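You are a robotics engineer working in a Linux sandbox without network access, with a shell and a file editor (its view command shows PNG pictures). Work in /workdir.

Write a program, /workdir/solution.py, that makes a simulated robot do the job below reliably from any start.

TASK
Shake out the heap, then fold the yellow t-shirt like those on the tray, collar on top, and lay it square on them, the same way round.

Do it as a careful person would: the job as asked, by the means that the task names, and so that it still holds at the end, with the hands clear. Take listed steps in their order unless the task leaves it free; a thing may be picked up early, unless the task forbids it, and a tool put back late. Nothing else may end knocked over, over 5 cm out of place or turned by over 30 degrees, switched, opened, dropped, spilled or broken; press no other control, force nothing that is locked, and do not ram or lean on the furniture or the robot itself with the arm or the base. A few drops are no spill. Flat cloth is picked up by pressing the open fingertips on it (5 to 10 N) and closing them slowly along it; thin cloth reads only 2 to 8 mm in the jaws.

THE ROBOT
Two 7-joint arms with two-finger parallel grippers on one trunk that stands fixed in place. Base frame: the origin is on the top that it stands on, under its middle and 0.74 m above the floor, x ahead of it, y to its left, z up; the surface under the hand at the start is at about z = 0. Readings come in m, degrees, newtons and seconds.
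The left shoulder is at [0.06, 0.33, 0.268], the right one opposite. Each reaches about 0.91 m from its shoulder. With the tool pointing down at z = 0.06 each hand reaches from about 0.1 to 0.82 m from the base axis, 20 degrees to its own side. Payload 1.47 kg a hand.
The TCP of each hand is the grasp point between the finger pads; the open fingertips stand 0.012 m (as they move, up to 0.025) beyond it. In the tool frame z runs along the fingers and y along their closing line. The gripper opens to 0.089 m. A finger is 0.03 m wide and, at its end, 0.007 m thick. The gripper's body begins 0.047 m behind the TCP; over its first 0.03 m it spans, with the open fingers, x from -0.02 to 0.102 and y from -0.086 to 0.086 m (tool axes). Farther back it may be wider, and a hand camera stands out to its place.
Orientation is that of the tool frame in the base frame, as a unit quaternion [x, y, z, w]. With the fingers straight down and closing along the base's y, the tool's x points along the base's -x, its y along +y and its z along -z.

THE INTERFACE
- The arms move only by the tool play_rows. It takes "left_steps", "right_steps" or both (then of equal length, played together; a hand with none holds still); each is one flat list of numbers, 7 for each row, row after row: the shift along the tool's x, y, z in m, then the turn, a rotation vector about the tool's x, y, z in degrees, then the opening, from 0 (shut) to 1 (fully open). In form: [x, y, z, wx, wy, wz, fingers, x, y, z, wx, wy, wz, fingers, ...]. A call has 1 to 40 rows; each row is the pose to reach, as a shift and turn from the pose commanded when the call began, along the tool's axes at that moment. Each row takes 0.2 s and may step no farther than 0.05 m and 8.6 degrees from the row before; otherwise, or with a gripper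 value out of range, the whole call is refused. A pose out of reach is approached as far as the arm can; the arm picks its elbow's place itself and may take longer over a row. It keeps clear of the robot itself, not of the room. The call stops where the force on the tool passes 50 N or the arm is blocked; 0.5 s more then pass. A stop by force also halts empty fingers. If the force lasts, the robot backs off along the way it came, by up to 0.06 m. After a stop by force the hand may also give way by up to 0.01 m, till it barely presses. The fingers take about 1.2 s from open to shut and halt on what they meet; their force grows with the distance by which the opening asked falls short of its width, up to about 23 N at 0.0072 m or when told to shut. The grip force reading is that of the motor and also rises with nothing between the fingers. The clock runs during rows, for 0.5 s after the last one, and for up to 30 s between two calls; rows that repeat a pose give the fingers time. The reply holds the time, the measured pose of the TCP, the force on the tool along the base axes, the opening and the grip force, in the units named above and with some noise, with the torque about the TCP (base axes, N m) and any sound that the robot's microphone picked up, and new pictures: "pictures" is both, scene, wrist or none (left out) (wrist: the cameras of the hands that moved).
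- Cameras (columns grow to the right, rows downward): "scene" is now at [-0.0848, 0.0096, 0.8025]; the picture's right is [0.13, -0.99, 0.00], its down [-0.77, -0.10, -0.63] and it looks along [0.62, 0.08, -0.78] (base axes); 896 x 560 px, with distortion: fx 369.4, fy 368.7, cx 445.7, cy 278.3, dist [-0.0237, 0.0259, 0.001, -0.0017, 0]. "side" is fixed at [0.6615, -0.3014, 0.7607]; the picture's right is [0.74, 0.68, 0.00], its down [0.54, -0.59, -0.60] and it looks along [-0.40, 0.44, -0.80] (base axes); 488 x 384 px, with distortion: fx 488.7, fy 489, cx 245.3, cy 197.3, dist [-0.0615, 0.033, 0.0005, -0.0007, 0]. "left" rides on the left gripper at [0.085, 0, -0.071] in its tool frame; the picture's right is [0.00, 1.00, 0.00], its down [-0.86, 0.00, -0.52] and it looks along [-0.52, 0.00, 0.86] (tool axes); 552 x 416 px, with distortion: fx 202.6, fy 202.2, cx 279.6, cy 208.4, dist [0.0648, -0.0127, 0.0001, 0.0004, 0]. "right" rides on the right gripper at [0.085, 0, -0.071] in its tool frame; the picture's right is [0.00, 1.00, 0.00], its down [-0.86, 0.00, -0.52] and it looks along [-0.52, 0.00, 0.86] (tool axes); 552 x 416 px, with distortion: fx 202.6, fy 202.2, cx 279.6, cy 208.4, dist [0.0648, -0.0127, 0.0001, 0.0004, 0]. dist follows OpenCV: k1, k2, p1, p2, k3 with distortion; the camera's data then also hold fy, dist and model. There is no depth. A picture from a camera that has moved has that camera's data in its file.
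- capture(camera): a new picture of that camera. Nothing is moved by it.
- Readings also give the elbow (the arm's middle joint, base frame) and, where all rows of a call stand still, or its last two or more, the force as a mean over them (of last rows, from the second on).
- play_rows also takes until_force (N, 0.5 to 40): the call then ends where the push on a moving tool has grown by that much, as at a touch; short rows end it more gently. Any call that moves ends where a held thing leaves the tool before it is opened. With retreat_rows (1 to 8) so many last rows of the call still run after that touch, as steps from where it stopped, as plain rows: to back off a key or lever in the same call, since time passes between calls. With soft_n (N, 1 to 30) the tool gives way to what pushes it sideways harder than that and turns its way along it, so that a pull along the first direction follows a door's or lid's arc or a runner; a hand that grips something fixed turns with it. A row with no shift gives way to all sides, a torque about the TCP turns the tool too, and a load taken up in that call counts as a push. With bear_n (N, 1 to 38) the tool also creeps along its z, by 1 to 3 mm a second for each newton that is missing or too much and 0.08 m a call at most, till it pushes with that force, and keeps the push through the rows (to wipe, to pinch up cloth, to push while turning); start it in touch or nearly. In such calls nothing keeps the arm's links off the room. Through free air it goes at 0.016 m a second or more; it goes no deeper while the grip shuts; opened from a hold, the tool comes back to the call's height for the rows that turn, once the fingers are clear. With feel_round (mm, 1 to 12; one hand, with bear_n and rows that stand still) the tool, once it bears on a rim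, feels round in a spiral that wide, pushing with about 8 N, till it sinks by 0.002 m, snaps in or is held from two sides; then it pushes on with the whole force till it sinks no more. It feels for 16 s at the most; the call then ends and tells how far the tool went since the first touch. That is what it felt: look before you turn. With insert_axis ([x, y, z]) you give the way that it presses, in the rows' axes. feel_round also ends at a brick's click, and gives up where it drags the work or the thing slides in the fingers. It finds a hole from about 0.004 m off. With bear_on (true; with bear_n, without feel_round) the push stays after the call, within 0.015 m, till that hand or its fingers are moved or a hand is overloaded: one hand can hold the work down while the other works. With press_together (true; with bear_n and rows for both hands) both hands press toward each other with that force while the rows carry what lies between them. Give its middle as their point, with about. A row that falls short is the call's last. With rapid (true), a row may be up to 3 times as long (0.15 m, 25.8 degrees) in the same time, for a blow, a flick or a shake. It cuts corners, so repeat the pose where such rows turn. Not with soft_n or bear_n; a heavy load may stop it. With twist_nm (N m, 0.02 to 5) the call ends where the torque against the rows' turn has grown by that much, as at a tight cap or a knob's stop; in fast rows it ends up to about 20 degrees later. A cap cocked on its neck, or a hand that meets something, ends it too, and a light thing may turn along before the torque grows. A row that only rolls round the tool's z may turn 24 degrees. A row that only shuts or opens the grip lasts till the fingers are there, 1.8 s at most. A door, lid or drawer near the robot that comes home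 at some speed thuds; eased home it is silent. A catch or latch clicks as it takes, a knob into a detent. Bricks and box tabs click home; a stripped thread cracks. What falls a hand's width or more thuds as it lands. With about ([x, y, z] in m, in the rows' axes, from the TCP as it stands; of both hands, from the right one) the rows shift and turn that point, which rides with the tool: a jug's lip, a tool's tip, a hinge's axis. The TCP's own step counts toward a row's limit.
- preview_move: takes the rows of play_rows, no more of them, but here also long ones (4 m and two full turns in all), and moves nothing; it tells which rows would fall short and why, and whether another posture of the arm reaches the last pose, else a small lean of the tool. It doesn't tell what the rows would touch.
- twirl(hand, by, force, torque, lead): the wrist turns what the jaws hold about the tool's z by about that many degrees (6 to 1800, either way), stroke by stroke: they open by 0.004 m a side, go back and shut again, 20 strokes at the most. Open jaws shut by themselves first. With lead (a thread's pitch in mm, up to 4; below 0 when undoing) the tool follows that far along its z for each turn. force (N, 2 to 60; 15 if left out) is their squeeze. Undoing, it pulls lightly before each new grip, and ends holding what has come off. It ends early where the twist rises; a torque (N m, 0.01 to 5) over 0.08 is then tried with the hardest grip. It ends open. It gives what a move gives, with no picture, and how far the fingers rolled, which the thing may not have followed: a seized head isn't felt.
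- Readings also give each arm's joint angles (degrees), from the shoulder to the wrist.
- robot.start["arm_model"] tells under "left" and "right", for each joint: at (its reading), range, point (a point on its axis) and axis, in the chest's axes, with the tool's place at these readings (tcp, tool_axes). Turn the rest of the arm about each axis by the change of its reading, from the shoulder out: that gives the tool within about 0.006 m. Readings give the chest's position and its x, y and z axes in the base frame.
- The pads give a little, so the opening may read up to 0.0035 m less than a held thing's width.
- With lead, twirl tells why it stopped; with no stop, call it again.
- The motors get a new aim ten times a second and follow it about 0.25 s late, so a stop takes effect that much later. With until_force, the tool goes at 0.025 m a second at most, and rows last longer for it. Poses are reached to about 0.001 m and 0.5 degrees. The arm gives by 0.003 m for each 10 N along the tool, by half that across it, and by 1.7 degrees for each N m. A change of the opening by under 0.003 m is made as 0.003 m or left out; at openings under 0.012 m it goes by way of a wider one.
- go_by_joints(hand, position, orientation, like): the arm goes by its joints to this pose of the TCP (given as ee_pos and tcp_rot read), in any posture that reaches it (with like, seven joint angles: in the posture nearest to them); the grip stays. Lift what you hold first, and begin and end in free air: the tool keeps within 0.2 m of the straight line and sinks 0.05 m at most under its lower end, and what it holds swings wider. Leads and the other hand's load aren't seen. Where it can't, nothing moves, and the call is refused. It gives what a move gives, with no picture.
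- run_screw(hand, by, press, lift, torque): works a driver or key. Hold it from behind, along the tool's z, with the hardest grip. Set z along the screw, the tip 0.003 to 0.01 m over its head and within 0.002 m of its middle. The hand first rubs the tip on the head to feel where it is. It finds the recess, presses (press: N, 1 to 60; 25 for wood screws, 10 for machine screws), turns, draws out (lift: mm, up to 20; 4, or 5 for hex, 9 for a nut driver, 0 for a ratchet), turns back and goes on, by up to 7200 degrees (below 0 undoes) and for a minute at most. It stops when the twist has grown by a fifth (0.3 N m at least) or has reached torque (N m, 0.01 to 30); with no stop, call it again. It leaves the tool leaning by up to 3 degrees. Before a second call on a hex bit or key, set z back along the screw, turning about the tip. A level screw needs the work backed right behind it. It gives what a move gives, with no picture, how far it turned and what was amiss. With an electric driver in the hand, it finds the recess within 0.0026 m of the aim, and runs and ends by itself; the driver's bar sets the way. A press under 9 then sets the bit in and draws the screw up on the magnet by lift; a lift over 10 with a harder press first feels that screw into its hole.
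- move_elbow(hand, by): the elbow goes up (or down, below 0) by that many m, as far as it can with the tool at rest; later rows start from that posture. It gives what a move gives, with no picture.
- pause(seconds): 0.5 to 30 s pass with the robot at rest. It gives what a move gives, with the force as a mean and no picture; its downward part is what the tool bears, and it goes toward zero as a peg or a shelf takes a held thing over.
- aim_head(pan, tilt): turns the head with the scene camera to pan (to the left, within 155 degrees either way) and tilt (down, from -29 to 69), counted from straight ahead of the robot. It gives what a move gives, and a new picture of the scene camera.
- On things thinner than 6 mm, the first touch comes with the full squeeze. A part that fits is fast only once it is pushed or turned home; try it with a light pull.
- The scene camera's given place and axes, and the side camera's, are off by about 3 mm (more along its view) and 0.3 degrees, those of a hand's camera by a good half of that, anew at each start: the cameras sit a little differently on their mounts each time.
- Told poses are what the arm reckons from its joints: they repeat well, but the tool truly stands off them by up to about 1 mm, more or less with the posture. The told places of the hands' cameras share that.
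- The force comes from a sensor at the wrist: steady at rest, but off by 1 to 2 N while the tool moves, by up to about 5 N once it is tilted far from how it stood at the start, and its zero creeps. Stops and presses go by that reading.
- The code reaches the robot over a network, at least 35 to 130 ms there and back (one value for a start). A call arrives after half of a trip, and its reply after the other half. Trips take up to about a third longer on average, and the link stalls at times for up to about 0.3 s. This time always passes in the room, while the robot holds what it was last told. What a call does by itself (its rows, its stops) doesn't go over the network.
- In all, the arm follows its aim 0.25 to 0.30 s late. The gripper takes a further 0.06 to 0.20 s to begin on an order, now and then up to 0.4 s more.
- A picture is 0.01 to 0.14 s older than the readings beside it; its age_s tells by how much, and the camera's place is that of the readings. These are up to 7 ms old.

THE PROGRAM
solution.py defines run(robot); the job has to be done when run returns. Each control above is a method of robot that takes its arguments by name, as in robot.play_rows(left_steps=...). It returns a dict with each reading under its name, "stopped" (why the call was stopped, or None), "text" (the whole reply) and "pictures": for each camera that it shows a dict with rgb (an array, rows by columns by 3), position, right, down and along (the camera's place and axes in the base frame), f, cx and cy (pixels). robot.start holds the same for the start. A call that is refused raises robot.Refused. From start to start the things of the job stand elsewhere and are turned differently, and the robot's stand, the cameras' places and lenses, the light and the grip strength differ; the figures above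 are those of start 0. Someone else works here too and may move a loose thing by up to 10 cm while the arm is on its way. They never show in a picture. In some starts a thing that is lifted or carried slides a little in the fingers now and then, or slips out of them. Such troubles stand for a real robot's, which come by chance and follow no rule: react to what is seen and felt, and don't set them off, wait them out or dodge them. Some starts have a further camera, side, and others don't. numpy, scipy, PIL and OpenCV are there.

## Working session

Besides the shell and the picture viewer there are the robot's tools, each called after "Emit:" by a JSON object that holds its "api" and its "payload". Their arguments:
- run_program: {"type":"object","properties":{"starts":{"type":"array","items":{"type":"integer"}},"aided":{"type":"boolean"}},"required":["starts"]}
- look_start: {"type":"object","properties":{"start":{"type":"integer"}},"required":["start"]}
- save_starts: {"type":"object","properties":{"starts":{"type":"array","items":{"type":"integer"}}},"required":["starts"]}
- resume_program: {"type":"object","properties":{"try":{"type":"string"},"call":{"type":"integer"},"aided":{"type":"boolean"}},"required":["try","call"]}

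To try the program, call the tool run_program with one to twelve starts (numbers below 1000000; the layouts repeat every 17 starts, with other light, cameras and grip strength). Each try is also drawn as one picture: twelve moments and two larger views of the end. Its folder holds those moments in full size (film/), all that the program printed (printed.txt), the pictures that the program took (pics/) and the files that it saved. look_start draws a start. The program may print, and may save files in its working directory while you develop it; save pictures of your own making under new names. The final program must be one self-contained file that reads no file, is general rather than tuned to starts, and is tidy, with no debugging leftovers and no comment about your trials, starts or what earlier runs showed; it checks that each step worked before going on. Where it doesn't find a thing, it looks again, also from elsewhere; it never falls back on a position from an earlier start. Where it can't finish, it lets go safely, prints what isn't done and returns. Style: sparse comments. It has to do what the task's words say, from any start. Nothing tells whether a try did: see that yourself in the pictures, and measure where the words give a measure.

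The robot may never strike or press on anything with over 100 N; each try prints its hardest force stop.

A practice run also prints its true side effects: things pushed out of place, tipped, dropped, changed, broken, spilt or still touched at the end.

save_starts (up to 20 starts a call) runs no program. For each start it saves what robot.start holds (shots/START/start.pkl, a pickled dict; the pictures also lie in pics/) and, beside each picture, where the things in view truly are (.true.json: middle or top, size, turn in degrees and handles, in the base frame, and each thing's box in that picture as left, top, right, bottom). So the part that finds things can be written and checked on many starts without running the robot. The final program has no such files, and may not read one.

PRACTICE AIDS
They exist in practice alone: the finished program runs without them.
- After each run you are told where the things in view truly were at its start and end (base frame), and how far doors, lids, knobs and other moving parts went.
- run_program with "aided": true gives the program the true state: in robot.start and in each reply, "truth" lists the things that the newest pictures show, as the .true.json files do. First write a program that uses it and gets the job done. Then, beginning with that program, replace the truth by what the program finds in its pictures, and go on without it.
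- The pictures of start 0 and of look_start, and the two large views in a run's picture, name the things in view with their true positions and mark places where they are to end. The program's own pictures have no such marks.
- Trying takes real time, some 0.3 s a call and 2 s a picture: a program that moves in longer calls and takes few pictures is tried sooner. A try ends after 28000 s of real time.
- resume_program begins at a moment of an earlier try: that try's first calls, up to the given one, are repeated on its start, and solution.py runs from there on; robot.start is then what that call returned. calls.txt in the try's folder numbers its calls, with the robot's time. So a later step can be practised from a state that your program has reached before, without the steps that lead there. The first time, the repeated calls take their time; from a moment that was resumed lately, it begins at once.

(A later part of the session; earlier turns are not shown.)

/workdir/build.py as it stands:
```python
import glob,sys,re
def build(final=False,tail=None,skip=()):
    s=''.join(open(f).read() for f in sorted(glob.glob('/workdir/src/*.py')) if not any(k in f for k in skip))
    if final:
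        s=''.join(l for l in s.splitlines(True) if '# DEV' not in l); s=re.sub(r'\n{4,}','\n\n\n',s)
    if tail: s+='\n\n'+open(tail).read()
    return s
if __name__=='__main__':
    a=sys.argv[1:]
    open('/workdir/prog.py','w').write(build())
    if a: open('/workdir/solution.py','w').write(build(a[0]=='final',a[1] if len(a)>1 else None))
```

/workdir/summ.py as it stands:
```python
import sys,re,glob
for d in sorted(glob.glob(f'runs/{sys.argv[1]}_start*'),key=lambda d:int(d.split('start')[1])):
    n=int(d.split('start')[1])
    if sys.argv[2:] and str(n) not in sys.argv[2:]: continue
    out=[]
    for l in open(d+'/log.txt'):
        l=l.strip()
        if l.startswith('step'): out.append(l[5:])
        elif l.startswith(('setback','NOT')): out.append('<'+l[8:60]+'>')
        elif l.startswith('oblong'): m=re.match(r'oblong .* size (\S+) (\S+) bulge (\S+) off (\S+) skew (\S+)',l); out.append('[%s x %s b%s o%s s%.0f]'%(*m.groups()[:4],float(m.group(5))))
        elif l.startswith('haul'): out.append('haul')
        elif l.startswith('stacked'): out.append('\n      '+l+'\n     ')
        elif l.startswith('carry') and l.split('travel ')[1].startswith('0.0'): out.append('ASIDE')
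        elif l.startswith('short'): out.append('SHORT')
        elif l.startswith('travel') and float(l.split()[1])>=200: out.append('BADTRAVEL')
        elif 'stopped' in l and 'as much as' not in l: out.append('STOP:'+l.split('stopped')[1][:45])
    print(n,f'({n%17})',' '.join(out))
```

```bash
cd /workdir; python3 summ.py 027 | cut -c1-700; (W=0.005 python3 t_mock.py "[16,8,5,13]" > /tmp/m1.txt 2>&1 &) ; W=0.005 python3 t_mock.py "[1,4,11,2]"; sleep 20; cat /tmp/m1.txt
```

```text
2 (2) haul heap tip ends side waist [0.241 x 0.383 b0.029 o0.01 s-2] <the cloth is not in the fingers> heap tip ends side tip ends side waist [0.242 x 0.38 b0.024 o0.002 s0] [0.246 x 0.187 b0.15 o0.013 s-4] haul [0.249 x 0.189 b0.151 o0.013 s-4] 
      stacked reach [0.013, -0.006] along -0.0 across 0.002 turn -3.032 flags 1.0818496 [0.8510000109672546, 0.30799999833106995, 0.9039999842643738, 0.45500001311302185]
      haul 
      stacked reach [0.013, -0.007] along -0.001 across -0.001 turn -1.578 flags 0.95956534 [0.7379999756813049, 0.5210000276565552, 0.22100000083446503, 0.8650000095367432]
     
4 (4) heap tip ends side side waist [0.234 x 0.363 b0.03 o-0.027 s-5] [0.236 x 0.192 b0.026 o-0.008 s-9] haul [0.236 x 0.192 b0.026 o-0.008 s-8] 
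      stacked reach [-0.003, -0.008] along 0.0 across 0.001 turn 0.184 flags 1.0244503 [0.875, 0.6800000071525574, 0.9190000295639038, 0.5630000233650208]
      haul 
      stacked reach [-0.001, -0.004] along -0.001 across -0.003 turn 0.539 flags 0.8518249 [0.7580000162124634, 0.8330000042915344, 0.33799999952316284, 0.9240000247955322]
     
7 (7) heap tip ends <the fingers caught no cloth> ends <the fingers caught no cloth> tip ends <the fingers caught no cloth> ends side waist [0.243 x 0.377 b0.032 o-0.019 s-6] [0.244 x 0.196 b0.016 o-0.011 s-2] haul [0.246 x 0.197 b0.014 o-0.009 s-2] 
      stacked reach [0.007, -0.003] along 0.001 across -0.0 turn 1.944 flags 1.1102862 [0.8619999885559082, 0.20999999344348907, 0.6629999876022339, 0.5389999747276306]
      haul 
      stacked reach [0.002, -0.003] along 0.001 across -0.002 turn 0.393 flags 1.1058191 [0.7350000143051147, 0.7799999713897705, 0.5529999732971191, 0.9089999794960022]
     
10 (10) haul heap tip ends <the fingers caught no cloth> ends side waist [0.235 x 0.417 b0.036 o0.002 s0] [0.247 x 0.191 b0.005 o-0.002 s2] haul STOP: in row 10 (right hand): the held thing left  SHORT haul [0.246 x 0.19 b0.005 o-0.001 s2] 
      stacked reach [-0.003, 0.004] along -0.0 across -0.014 turn -4.263 flags 1.0505259 [0.8109999895095825, 0.7080000042915344, 0.7739999890327454, 0.28999999165534973]
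      haul 
      stacked reach [-0.002, 0.003] along -0.001 across -0.014 turn -5.797 flags 1.0269742 [0.4699999988079071, 0.847000002861023, 0.11299999803304672, 0.75]
     
11 (11) heap tip ends ends side tip ends side waist [0.246 x 0.393 b0.032 o0.021 s-0] STOP: in row 1 (left hand): the held thing left th STOP: in row 1 (left hand): the held thing left th <the cloth is not in the fingers> heap tip ends ends tip <the fingers caught no cloth> tip BADTRAVEL SHORT BADTRAVEL ends ends STOP: in row 4 (left hand): the arm was blocked (f STOP: in row 4 (left hand): the arm was blocked (f SHORT <the left hand did not get where it should> < the shirt is not folded neatly on the pile>
13 (13) heap tip ends side waist [0.253 x 0.388 b0.037 o0.026 s-1] [0.288 x 0.2 b0.019 o0.006 s-12] <the shirt is not folded to the size of the others> tip ends side waist [0.234 x 0.358 b0.046 o-0.028 s-4] [0.246 x 0.191 b0.021 o-0.02 s-10] haul STOP: in row 19 (right hand): the held thing left  SHORT <the tray could not be slid to its place> < the shirt is not folded neatly on the pile> < the tray is not back in its place>
15 (15) haul haul haul haul heap tip ends side waist [0.252 x 0.431 b0.048 o0.017 s1] [0.257 x 0.19 b0.008 o0.016 s-1] haul [0.257 x 0.191 b0.008 o0.016 s-2] 
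      stacked reach [0.006, -0.003] along 0.003 across 0.003 turn 2.747 flags 1.1297928 [0.6759999990463257, 0.4569999873638153, 0.8769999742507935, 0.12399999797344208]
      haul 
      stacked reach [0.008, -0.004] along 0.003 across 0.003 turn 3.817 flags 1.1183046 [0.7110000252723694, 0.578000009059906, 0.4950000047683716, 0.8339999914169312]
     
16 (16) heap tip ends tip ends STOP: in row 4 (left hand): the force on the tool  STOP: in row 4 (left hand): the force on the tool  tip ends tip ends ends tip ends tip tip <the shirt could not be shaken out flat> tip ends tip ends tip ends tip ends tip tip ends side side waist [0.24 x 0.343 b0.018 o-0.02 s0] <the hands cannot reach the shirt as it lies> < the shirt is not folded neatly on the pile>
22 (5) heap tip ends side waist [0.246 x 0.38 b0.041 o0.035 s7] [0.271 x 0.185 b0.021 o0.008 s-14] <the shirt is not folded to the size of the others> tip <the fingers caught no cloth> tip tip ends side side waist [0.237 x 0.367 b0.03 o-0.006 s-0] [0.245 x 0.195 b0.009 o-0.017 s-2] haul [0.247 x 0.194 b0.009 o-0.019 s-1] 
      stacked reach [0.002, 0.002] along -0.009 across 0.009 turn 0.855 flags 1.0350499 [0.9150000214576721, 0.6629999876022339, 0.9629999995231628, 0.15399999916553497]
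      haul 
      stacked reach [0.003, 0.0] along -0.01 across 0.008 turn 0.226 flags 1.0591266 [0.8479999899864197, 0.5820000171661377, 0.13699999451637268, 0.9490000009536743]
     
25 (8) heap tip ends ends <a move was refused (it found no way there; nothing m> tip ends side side side side side ends side tip ends side waist [0.232 x 0.342 b0.022 o0.013 s6] [0.299 x 0.22 b0.071 o0.001 s-19] <the shirt is not folded to the size of the others> < the shirt is not folded neatly on the pile>
1 tray [ 0.14 -0.54  2.  ] r:0.50/0.1 l:0.60/0.3 rl:0.36/0.4 lr:0.36/1.0 r:0.60/0.4 lr:0.36/1.7 lr:0.39f/1.2 lr:0.14/0.2 lr:0.06/-1.3 lr:0.06/0.9 | r+1:0.00 r+1:0.00 sim 334 cpu 12
4 tray [ 0.  -0.6  0. ] r:0.50/0.2 l:0.60/0.4 lr:0.36/0.8 lr:0.36/1.5 rl:0.39f/2.4 rl:0.39f/2.0 rl:0.14/1.1 rl:0.06/-0.4 rl:0.06/1.2 | r+1:0.57 r+1:0.55 sim 341 cpu 20
11 tray [ 0.42 -0.48 50.  ] r:0.50/0.2 r:0.60/0.4 rl:0.36/0.9 rl:0.36/1.3 rl:0.39f/1.1 rl:0.14/0.6 rl:0.06/-0.4 rl:0.06/1.0 | r+1:0.31 r+1:1.44 r+1:1.02 sim 298 cpu 14
2 tray [ 0.36 -0.42 31.71] r:0.50/0.2 r:0.60/0.5 rl:0.36/0.8 rl:0.39f/1.1 rl:0.14/0.6 rl:0.06/-0.5 rl:0.06/0.8 | r+1:0.92 r+1:1.39 r+1:0.73 sim 271 cpu 11
16 tray [ 0.  -0.6  0. ] l:0.50/0.3 r:0.60/0.6 rl:0.30/3.3 lr:0.30/4.4 rl:0.35f/4.4 rl:0.35f/5.8 lr:0.14/1.6 rl:0.06/10.9 rl:0.06/2.8 | r-1:0.04 r+1:0.63 r+1:0.85 r-1:0.04 sim 446 cpu 43
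```

```bash
cd /workdir; sleep 60; cat /tmp/m1.txt; python3 build.py dev; rm -rf src_030; cp -r src src_030
```

```text
16 tray [ 0.  -0.6  0. ] l:0.50/0.3 r:0.60/0.6 rl:0.30/3.3 lr:0.30/4.4 rl:0.35f/4.4 rl:0.35f/5.8 lr:0.14/1.6 rl:0.06/10.9 rl:0.06/2.8 | r-1:0.04 r+1:0.63 r+1:0.85 r-1:0.04 sim 446 cpu 43
   BAD TRAVEL 201.5
8 tray [ 0.  -0.6  0. ] l:0.50/0.3 r:0.60/0.7 rl:0.30/3.2 rl:0.30/4.4 lr:0.35f/3.8 lr:0.35f/5.2 lr:0.14/1.6 lr:0.06/5.8 rl:0.06/2.9 | r+1:0.71 r-1:0.00 r-1:0.00 r+1:0.59 sim 461 cpu 40
   BAD TRAVEL 202.8
5 tray [  0.1   -0.61 -22.  ] l:0.50/0.2 r:0.60/0.3 rl:0.30/1.7 lr:0.30/2.6 rl:0.39f/3.0 rl:0.39f/3.1 lr:0.14/1.4 rl:0.06/4.7 rl:0.06/4.9 | r+1:0.50 r+1:0.48 sim 387 cpu 29
13 tray [ 0.39 -0.52 46.  ] r:0.50/0.2 r:0.60/0.5 rl:0.36/1.1 lr:0.39f/1.9 lr:0.14/0.6 lr:0.06/-1.0 lr:0.06/1.0 | r+1:0.01 r+1:0.01 sim 244 cpu 14
```

Emit:
{"api": "run_program", "payload": {"starts": [204,205,207,210,212,220], "aided": true}}

```text
start 204: the program ran to its end; ended at 763 s after 301 calls; force stops 0; side effects: none; picture: runs/030_start204/film.png
truly, at the start (base frame, m): yellow t-shirt middle [0.56, 0.013, 0.038], its own corners (two of the hem, then the upper outer ends) [[0.63, 0.061, 0.002], [0.575, -0.01, 0.002], [0.48, 0.076, 0.001], [0.653, -0.003, 0.001]], the middle of its top edge [0.454, -0.002, 0.001], 17% lying open; tea towel middle [0.695, -0.011, 0.635], its own corners [[0.85, -0.156, 0.483], [0.561, 0.144, 0.475], [0.543, 0.128, 0.481], [0.822, -0.162, 0.47]], 6% lying open
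truly, at the end (base frame, m): yellow t-shirt middle [0.481, -0.522, 0.067], its own corners (two of the hem, then the upper outer ends) [[0.546, -0.474, 0.051], [0.523, -0.453, 0.054], [0.469, -0.495, 0.068], [0.513, -0.518, 0.05]], the middle of its top edge [0.576, -0.43, 0.054], 27% lying open; folded yellow t-shirt middle [0.492, -0.508, 0.039], turned -41.0 degrees; folded yellow t-shirt middle [0.496, -0.495, 0.018], turned -43.0 degrees; cream parts tray middle [0.494, -0.503, 0.006], turned -42.0 degrees

start 205: the program ran to its end; ended at 1086 s after 424 calls; force stops 0; side effects: none; picture: runs/030_start205/film.png
truly, at the start (base frame, m): yellow t-shirt middle [0.571, -0.273, 0.038], its own corners (two of the hem, then the upper outer ends) [[0.651, -0.302, 0.002], [0.561, -0.299, 0.002], [0.576, -0.172, 0.001], [0.611, -0.359, 0.001]], the middle of its top edge [0.497, -0.195, 0.001], 17% lying open; tea towel middle [0.684, -0.399, 0.635], its own corners [[0.69, -0.611, 0.483], [0.699, -0.195, 0.475], [0.674, -0.193, 0.481], [0.667, -0.595, 0.47]], 6% lying open
truly, at the end (base frame, m): yellow t-shirt middle [0.133, -0.54, 0.063], its own corners (two of the hem, then the upper outer ends) [[0.232, -0.501, 0.052], [0.204, -0.55, 0.054], [0.155, -0.534, 0.05], [0.16, -0.569, 0.058]], the middle of its top edge [0.274, -0.537, 0.05], 29% lying open; folded yellow t-shirt middle [0.143, -0.55, 0.039], turned -86.0 degrees; folded yellow t-shirt middle [0.154, -0.543, 0.018], turned -89.0 degrees; cream parts tray middle [0.148, -0.547, 0.006], turned -88.0 degrees

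start 207: the program ran to its end; ended at 459 s after 189 calls; force stops 0; side effects: none; picture: runs/030_start207/film.png
truly, at the start (base frame, m): yellow t-shirt middle [0.492, 0.102, 0.038], its own corners (two of the hem, then the upper outer ends) [[0.555, 0.162, 0.002], [0.508, 0.08, 0.002], [0.407, 0.158, 0.001], [0.586, 0.093, 0.001]], the middle of its top edge [0.387, 0.078, 0.001], 17% lying open; folded yellow t-shirt middle [0.378, -0.43, 0.039], turned -51.0 degrees; folded yellow t-shirt middle [0.386, -0.426, 0.018], turned -54.0 degrees; cream parts tray middle [0.381, -0.425, 0.006], turned -52.0 degrees
truly, at the end (base frame, m): yellow t-shirt middle [0.392, -0.426, 0.066], its own corners (two of the hem, then the upper outer ends) [[0.468, -0.345, 0.054], [0.508, -0.425, 0.051], [0.482, -0.471, 0.066], [0.389, -0.391, 0.05]], the middle of its top edge [0.462, -0.333, 0.056], 26% lying open; folded yellow t-shirt middle [0.387, -0.432, 0.039], turned -50.0 degrees; folded yellow t-shirt middle [0.395, -0.427, 0.018], turned -53.0 degrees; cream parts tray middle [0.39, -0.426, 0.006], turned -52.0 degrees

start 210: the program ran to its end; ended at 555 s after 231 calls; force stops 0; side effects: none; picture: runs/030_start210/film.png
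truly, at the start (base frame, m): yellow t-shirt middle [0.536, -0.026, 0.038], its own corners (two of the hem, then the upper outer ends) [[0.617, 0.007, 0.002], [0.544, -0.052, 0.002], [0.473, 0.054, 0.001], [0.622, -0.064, 0.001]], the middle of its top edge [0.428, -0.015, 0.001], 17% lying open; folded yellow t-shirt middle [0.346, -0.415, 0.039], turned -55.0 degrees; folded yellow t-shirt middle [0.356, -0.411, 0.018], turned -58.0 degrees; cream parts tray middle [0.349, -0.41, 0.006], turned -56.0 degrees; tea towel middle [0.695, -0.011, 0.635], its own corners [[0.85, -0.156, 0.483], [0.561, 0.144, 0.475], [0.543, 0.128, 0.481], [0.822, -0.162, 0.47]], 6% lying open
truly, at the end (base frame, m): yellow t-shirt middle [0.343, -0.42, 0.062], its own corners (two of the hem, then the upper outer ends) [[0.425, -0.317, 0.051], [0.447, -0.403, 0.051], [0.384, -0.396, 0.05], [0.374, -0.439, 0.065]], the middle of its top edge [0.439, -0.351, 0.057], 28% lying open; folded yellow t-shirt middle [0.347, -0.416, 0.039], turned -54.0 degrees; folded yellow t-shirt middle [0.357, -0.412, 0.018], turned -57.0 degrees; cream parts tray middle [0.351, -0.411, 0.006], turned -55.0 degrees

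start 212: the program ran to its end; ended at 1446 s after 476 calls; force stops 3, the hardest at 63 N; side effects: none; picture: runs/030_start212/film.png
truly, at the start (base frame, m): yellow t-shirt middle [0.394, -0.218, 0.038], its own corners (two of the hem, then the upper outer ends) [[0.476, -0.241, 0.002], [0.386, -0.244, 0.002], [0.393, -0.116, 0.001], [0.44, -0.301, 0.001]], the middle of its top edge [0.316, -0.145, 0.001], 17% lying open; tea towel middle [0.484, -0.399, 0.635], its own corners [[0.49, -0.611, 0.483], [0.498, -0.195, 0.475], [0.474, -0.193, 0.481], [0.467, -0.595, 0.47]], 6% lying open
truly, at the end (base frame, m): yellow t-shirt middle [0.358, 0.139, 0.04], its own corners (two of the hem, then the upper outer ends) [[0.397, 0.173, 0.002], [0.377, 0.075, 0.001], [0.34, 0.166, 0.001], [0.382, 0.218, 0.001]], the middle of its top edge [0.383, 0.145, 0.017], 12% lying open; tea towel middle [0.484, -0.399, 0.635], its own corners [[0.49, -0.611, 0.483], [0.498, -0.195, 0.475], [0.474, -0.193, 0.481], [0.467, -0.595, 0.47]], 6% lying open
Not done: the shirt is not folded neatly on the pile

start 220: the program ran to its end; ended at 1756 s after 562 calls; force stops 0; side effects: none; picture: runs/030_start220/film.png
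truly, at the start (base frame, m): yellow t-shirt middle [0.338, -0.163, 0.038], its own corners (two of the hem, then the upper outer ends) [[0.421, -0.175, 0.002], [0.329, -0.189, 0.002], [0.338, -0.061, 0.001], [0.383, -0.246, 0.001]], the middle of its top edge [0.26, -0.089, 0.001], 17% lying open; tea towel middle [0.484, -0.399, 0.635], its own corners [[0.49, -0.611, 0.483], [0.499, -0.195, 0.475], [0.474, -0.193, 0.481], [0.467, -0.595, 0.47]], 6% lying open
truly, at the end (base frame, m): yellow t-shirt middle [-0.073, -0.549, 0.064], its own corners (two of the hem, then the upper outer ends) [[0.018, -0.495, 0.051], [0.016, -0.553, 0.051], [-0.068, -0.548, 0.05], [-0.057, -0.566, 0.068]], the middle of its top edge [0.054, -0.529, 0.051], 28% lying open; tea towel middle [0.484, -0.399, 0.635], its own corners [[0.49, -0.611, 0.483], [0.499, -0.195, 0.475], [0.474, -0.193, 0.481], [0.467, -0.595, 0.47]], 6% lying open
```

```bash
cd /workdir; python3 summ.py 030 | sed 's/ flags .*//' | cut -c1-900; python3 top.py 030 204 205 207 210 220
```

```text
204 (0) heap tip ends side waist [0.241 x 0.396 b0.038 o0.019 s3] [0.243 x 0.189 b0.008 o-0.009 s1] haul [0.243 x 0.189 b0.007 o-0.009 s2] SHORT <the right hand did not get where it should> haul heap tip ends side side waist [0.236 x 0.36 b0.034 o0.028 s1] [0.24 x 0.203 b0.011 o0.001 s-1] haul [0.241 x 0.203 b0.01 o0.002 s-1] 
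      stacked reach [0.01, -0.001] along 0.002 across -0.015 turn -0.514
      haul 
      stacked reach [0.009, -0.001] along 0.003 across -0.015 turn -0.327
     
205 (1) heap tip ends tip ends <the fingers caught no cloth> ends <the fingers caught no cloth> tip tip ends tip ends tip ends tip <the shirt could not be shaken out flat> tip ends tip ends STOP: in row 5 (left hand): the held thing left th STOP: in row 5 (left hand): the held thing left th <the fingers caught no cloth> ends <the cloth is not in the fingers> tip ends side side waist [0.25 x 0.396 b0.027 o-0.006 s0] [0.254 x 0.199 b0.007 o0.003 s-2] haul [0.255 x 0.198 b0.006 o0.002 s-0] 
      stacked reach [0.01, -0.002] along 0.001 across 0.006 turn -1.108
      haul 
      stacked reach [0.013, 0.004] along -0.002 across 0.005 turn -0.726
     
207 (3) haul heap tip ends side side waist [0.24 x 0.348 b0.012 o0.01 s-6] [0.25 x 0.208 b0.012 o-0.011 s-2] haul [0.251 x 0.208 b0.012 o-0.011 s-2] 
      stacked reach [-0.003, -0.002] along 0.009 across 0.007 turn 1.351
      haul STOP: in row 11 (right hand): the held thing left  SHORT haul 
      stacked reach [-0.003, -0.004] along 0.008 across 0.013 turn -3.68
     
210 (6) haul heap tip ends ends side tip ends side side waist [0.24 x 0.406 b0.04 o0.015 s-1] [0.24 x 0.223 b0.004 o-0.004 s-2] haul [0.239 x 0.222 b0.005 o-0.003 s-2] 
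      stacked reach [-0.001, 0.002] along 0.002 across 0.003 turn 0.863
      haul 
      stacked reach [-0.004, 0.002] along 0.003 across 0.004 turn 5.139
     
212 (8) heap tip ends side waist BADTRAVEL [0.234 x 0.358 b0.033 o0.029 s3] [0.243 x 0.227 b0.01 o-0.001 s0] haul haul [0.243 x 0.228 b0.011 o-0.0 s0] STOP: in row 13 (left hand): the force on the tool STOP: in row 13 (left hand): the force on the tool SHORT <the hands found no clear way> BADTRAVEL [0.243 x 0.227 b0.011 o-0.001 s-0] STOP: in row 9 (right hand): the force on the tool STOP: in row 9 (right hand): the force on the tool SHORT <the hands found no clear way> [0.243 x 0.228 b0.01 o-0.0 s-0] STOP: in row 14 (left hand): the force on the tool STOP: in row 14 (left hand): the force on the tool SHORT <the hands found no clear way> BADTRAVEL <the folded shirt could not be taken up> haul haul tip tip tip ends tip ends tip ends side ends side waist [0.236 x 0.357 b0.032 o0.036 s7] [0.239 x 0.238 b0.018 o-0.005 s5] haul haul [0.239 x 0.238 b0.018 o-0.005 s5] SHORT <the right hand did n
220 (16) heap tip ends tip ends tip ends tip ends ends side side side waist BADTRAVEL [0.245 x 0.338 b0.03 o0.029 s3] [0.245 x 0.215 b0.016 o0.008 s1] haul [0.245 x 0.214 b0.017 o0.007 s2] 
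      stacked reach [-0.003, 0.011] along 0.003 across -0.018 turn -15.512
      
      stacked reach [0.007, 0.006] along -0.008 across -0.013 turn -7.469
      <the shirt on the pile does not show its print> ASIDE haul heap tip ends tip ends ends side waist [0.242 x 0.364 b0.033 o0.031 s6] [0.241 x 0.229 b0.018 o-0.005 s7] haul [0.24 x 0.23 b0.018 o-0.004 s7] 
      stacked reach [0.009, -0.0] along -0.004 across 0.001 turn 0.403
      haul 
      stacked reach [0.013, 0.002] along -0.004 across -0.0 turn 0.809
     
```

View /workdir/pics/t.png

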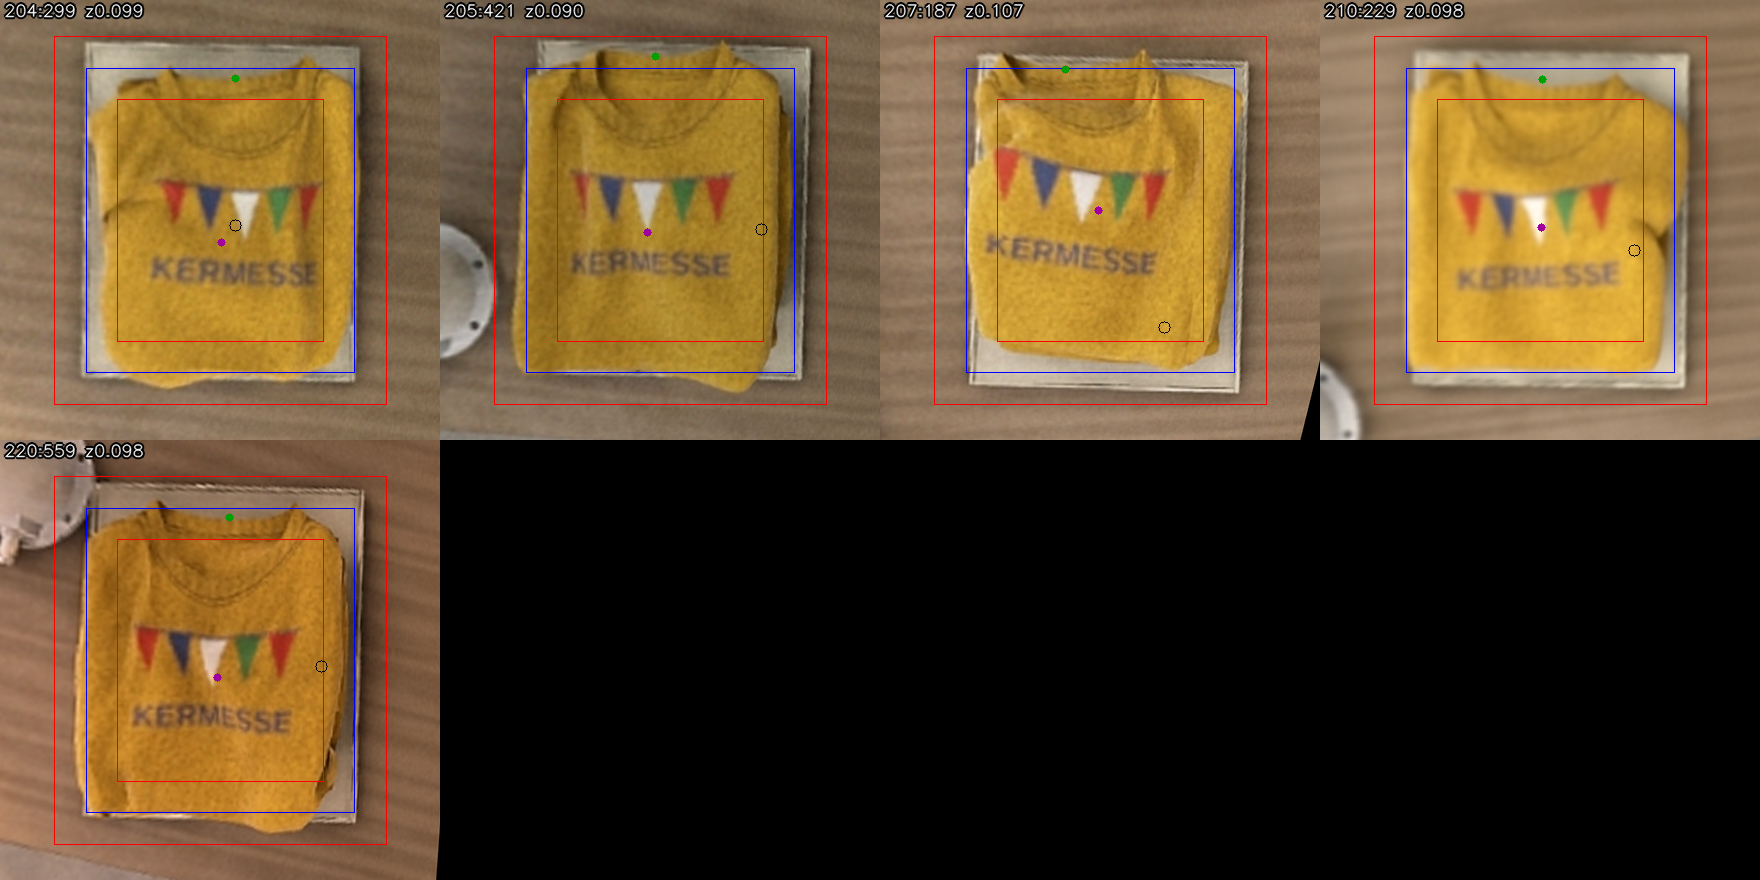

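```bash
cd /workdir; N=10 python3 view.py 030 205 220 210
```

```text
(no output)
```

View /workdir/pics/t.png

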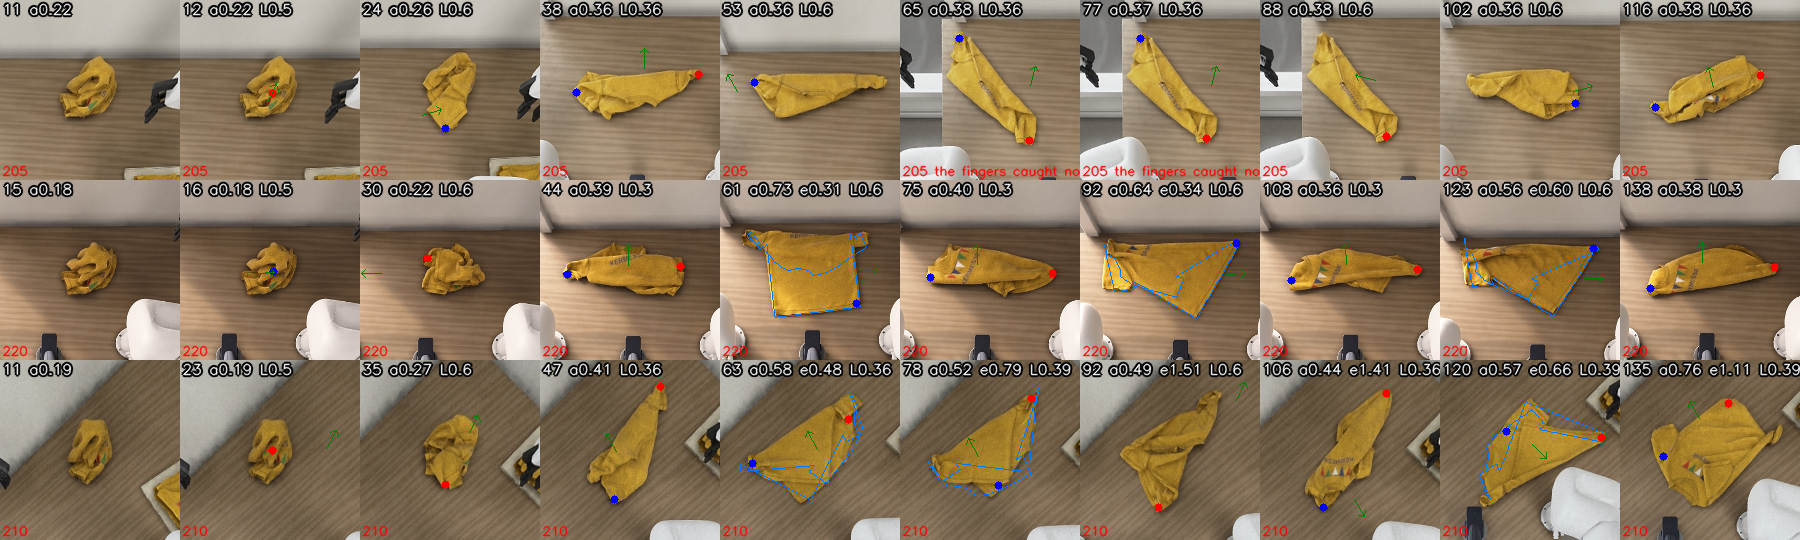

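```bash
cd /workdir; tail -12 view.py; N=9 W=1 python3 view.py 030 205 220
```

```text
    for n in sys.argv[2:]:
        ev=events(f'runs/{sys.argv[1]}_start{n}'); T=[]
        for i,e in enumerate(ev):
            if any(l.startswith('cloth') for l in e['l']):
                o=tile(e,S); rest=[l for x in ev[i:] for l in x['l']]; nxt=[j for j,l in enumerate(rest) if l.startswith('cloth')]+[len(rest)]*2
                sb=[l for l in rest[:nxt[1]] if l.startswith('setback')]
                cv2.putText(o,str(n)+' '+(sb[0][8:45].strip() if sb else ''),(2,S-5),0,0.42,(0,0,255),1,cv2.LINE_AA); T.append(o)
        T=T[A:] if A>=0 else T[-N:]
        while T:
            r=T[:N]; T=T[N:] if os.environ.get('W') else []
            rows.append(np.hstack(r+[np.zeros((S,S,3),np.uint8)]*(N-len(r))))
    cv2.imwrite('pics/t.png',np.vstack(rows))
```

View /workdir/pics/t.png

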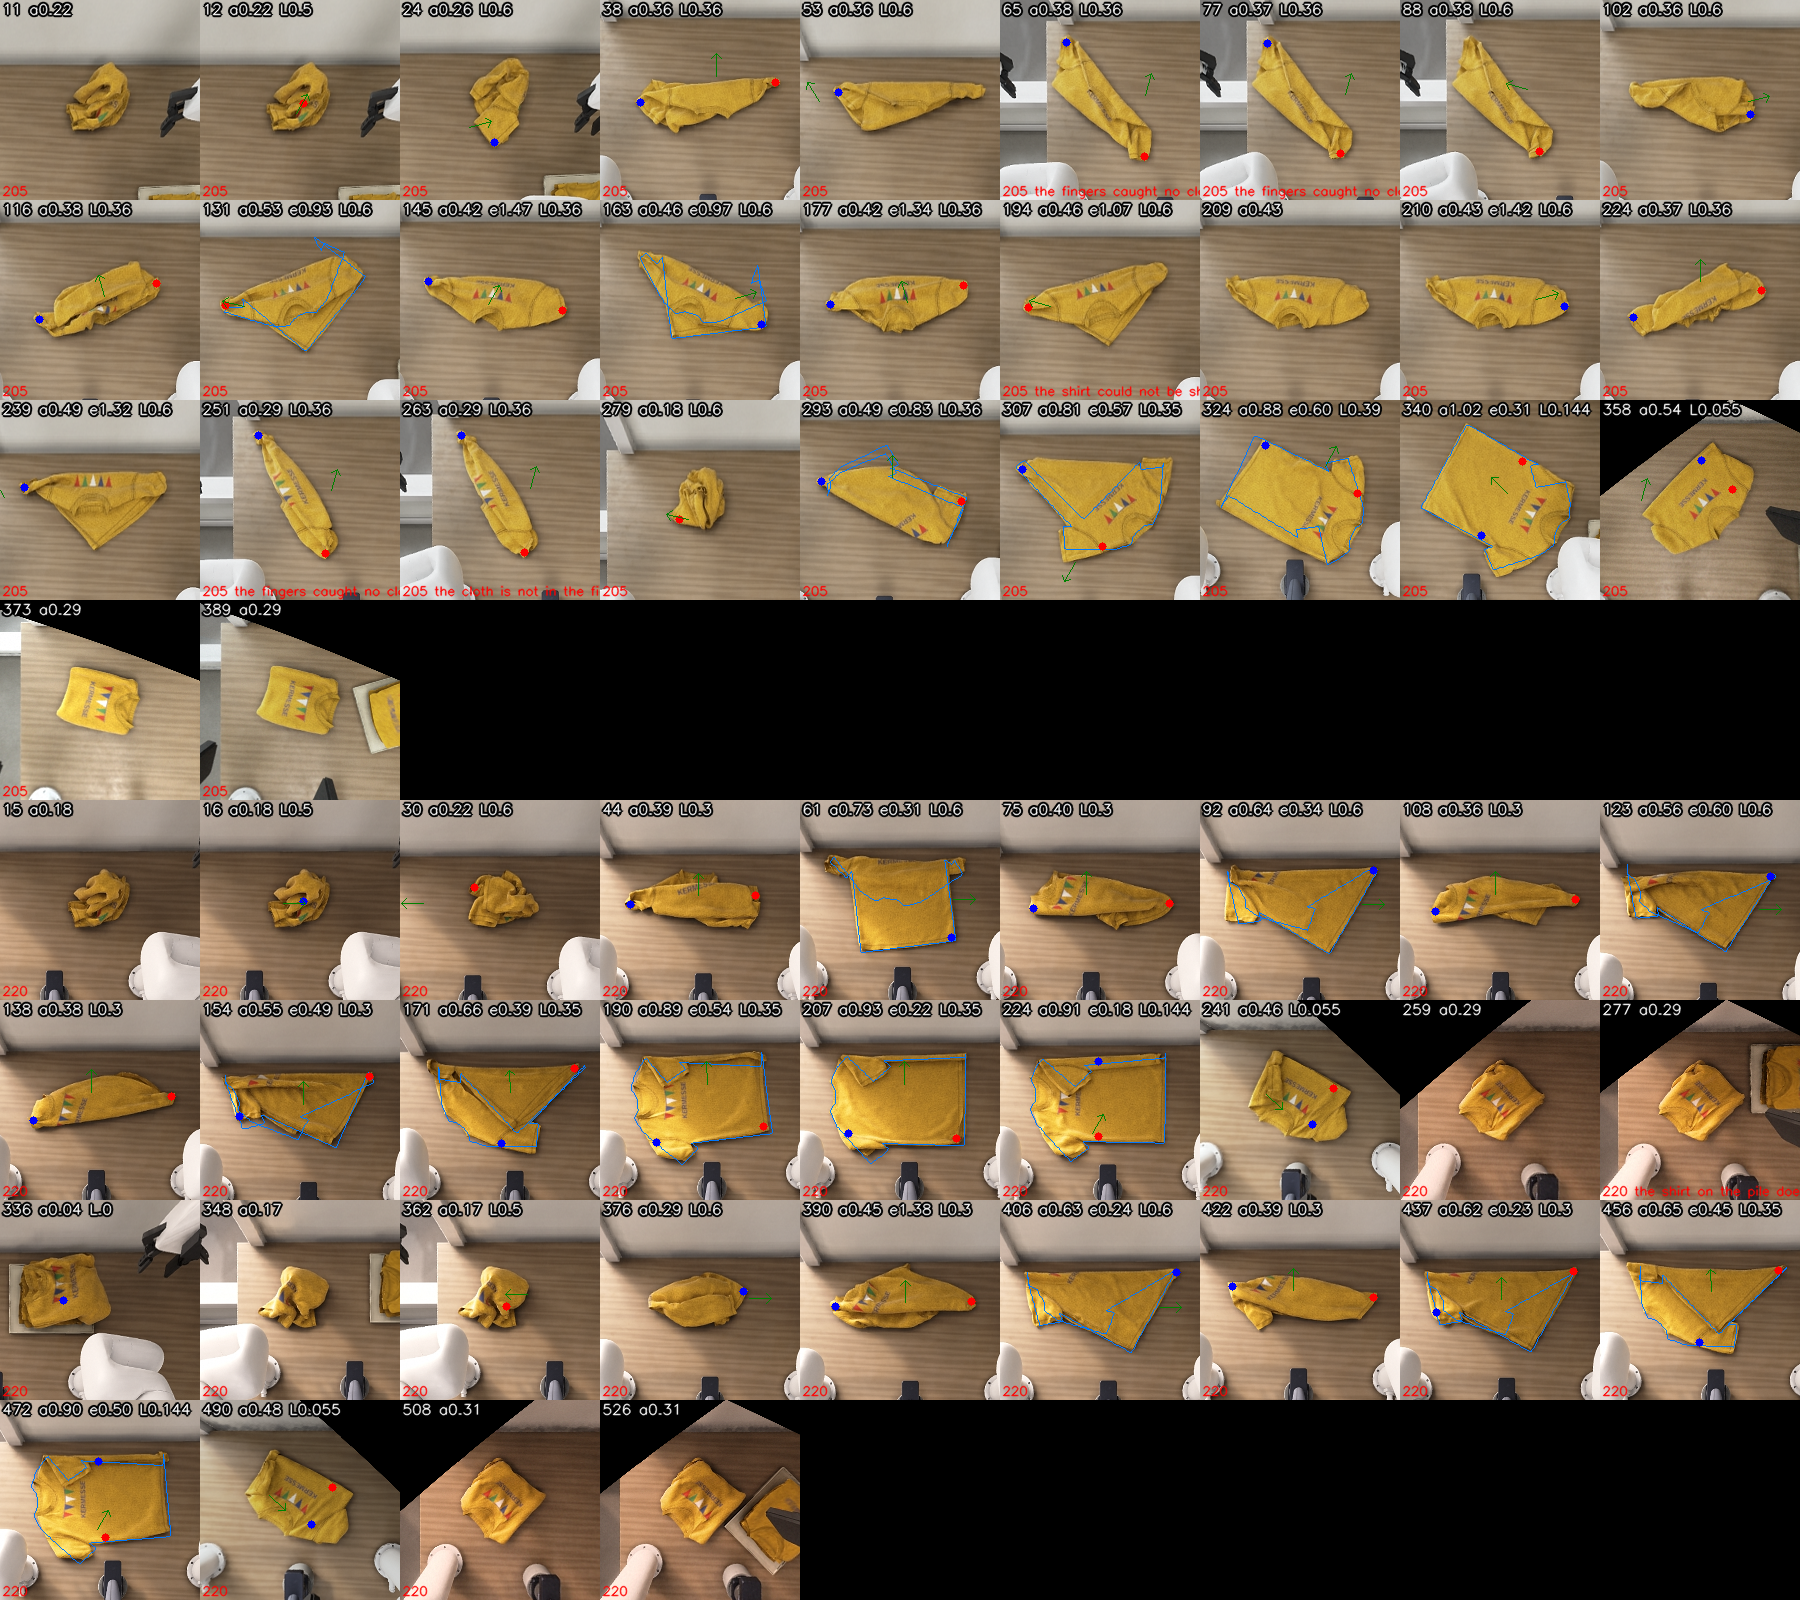

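```bash
cd /workdir; f=runs/030_start212/log.txt; grep -n "^wall\|^edges" $f; for n in $(grep -n "^short" $f | cut -d: -f1); do sed -n "$((n-7)),$((n))p" $f | grep -v "picture\|^cloth\|^oblong" | cut -c1-190; echo; done
```

```text
1:wall 0.253 0.25 0.53
6:edges [0.094, -91.0, 0.856] [0.262, -180.0, 0.268]
pile [-0.003, -0.002, 0.097]
carry ('right', 'left') from [[0.208, 0.053], [0.357, 0.005]] to [0.402, -0.185, 345.335] travel -0.055 cost 3.004 19.695
  travel 29.7
    l 425.8 [0.327, -0.046, 0.204] [-160, 6, -35] F [1.3, 0.5, 1.1] w 0.0376 [84, -24, -34, 151, 15, 19, -124] 
    r 425.8 [0.302, -0.079, 0.189] [118, -5, 35] F [0.3, 1.1, -0.3] w 0.0376 [50, -37, -22, 159, 28, 44, -106] 
    l 430.0 [0.338, -0.014, 0.177] [177, -9, -3] F [-0.2, 1.2, -1.2] w 0.0376 [8, 0, 38, 121, 10, 64, -141] stopped in row 13 (left hand): the force on the tool passed its limit at 62 N (the
    r 430.0 [0.291, -0.057, 0.171] [129, 19, 8] F [0.5, -0.8, -2.0] w 0.0376 [32, -37, 24, 159, 6, 37, -80] stopped in row 13 (left hand): the force on the tool passed its limit at 62 N (the
short right [0.083, -0.11, 0.091, -32.601, -4.892, 2.796] t: 430.0

pile [-0.003, -0.002, 0.283]
carry ('right', 'left') from [[0.208, 0.053], [0.357, 0.005]] to [0.401, -0.186, 345.252] travel -0.055 cost 2.992 19.631
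  travel 29.7
    l 481.8 [0.328, -0.043, 0.201] [-163, 10, -34] F [0.4, 1.9, 2.9] w 0.0376 [80, -24, -30, 154, 10, 14, -123] 
    r 481.8 [0.298, -0.072, 0.187] [120, -1, 36] F [1.2, -0.7, -1.5] w 0.0376 [50, -40, -19, 163, 29, 39, -108] 
    l 485.2 [0.334, -0.034, 0.191] [-175, -9, -15] F [1.0, -0.1, 0.1] w 0.0376 [11, -6, 32, 127, 25, 57, -145] stopped in row 9 (right hand): the force on the tool passed its limit at 50 N (
    r 485.2 [0.289, -0.05, 0.183] [130, 16, 24] F [0.3, 1.0, -0.6] w 0.0376 [43, -42, 8, 168, 18, 27, -93] stopped in row 9 (right hand): the force on the tool passed its limit at 50 N (the 
short right [0.081, -0.103, 0.103, -32.267, -7.206, 19.053] t: 485.2

pile [-0.003, -0.002, 0.256]
carry ('right', 'left') from [[0.208, 0.053], [0.357, 0.005]] to [0.401, -0.185, 345.342] travel -0.055 cost 2.994 19.71
  travel 29.9
    l 535.7 [0.325, -0.048, 0.205] [-157, 2, -36] F [0.4, 0.4, 0.7] w 0.0367 [86, -24, -37, 149, 20, 23, -125] 
    r 535.7 [0.304, -0.085, 0.191] [115, -9, 34] F [-0.2, 0.1, 0.0] w 0.0372 [49, -33, -24, 155, 29, 51, -105] 
    l 540.1 [0.339, -0.016, 0.179] [177, -10, -3] F [0.1, 0.8, 0.0] w 0.0367 [7, 0, 39, 120, 10, 64, -141] stopped in row 14 (left hand): the force on the tool passed its limit at 63 N (the 
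    r 540.1 [0.291, -0.056, 0.172] [130, 19, 9] F [1.3, -1.1, -1.2] w 0.0372 [33, -37, 23, 160, 6, 37, -80] stopped in row 14 (left hand): the force on the tool passed its limit at 63 N (the
short right [0.083, -0.109, 0.092, -32.341, -4.823, 3.77] t: 540.1

    l 1357.6 [0.357, 0.007, 0.009] [163, 0, 0] F [-0.4, 1.0, 6.8] w 0.0040 [47, 14, 1, 136, 0, 29, -150] 
    r 1357.6 [0.21, 0.055, 0.011] [162, 12, -3] F [-0.8, -0.6, 6.8] w 0.0064 [64, 11, 9, 140, -28, 31, -66] 
    l 1364.4 [0.366, -0.099, 0.435] [-105, 12, -3] F [-0.4, -0.5, 0.0] w 0.0035 [50, 7, 10, 73, -10, 91, -46] 
    r 1364.4 [0.331, -0.25, 0.438] [-105, 3, 11] F [-1.8, -1.8, 0.4] w 0.0048 [123, -74, -27, 105, -43, 128, -175] 
    l 1368.6 [0.292, -0.082, 0.192] [-105, 0, 0] F [-0.7, -0.7, 0.3] w 0.0035 [49, 1, 11, 118, 0, 61, -44] 
    r 1368.6 [0.242, -0.226, 0.208] [-105, -6, 23] F [-1.3, -1.1, 0.5] w 0.0048 [96, -116, -46, 156, -45, 110, -175] 
short right [-0.14, 0.038, 0.144, -0.09, -12.433, -0.41] t: 1368.6
```

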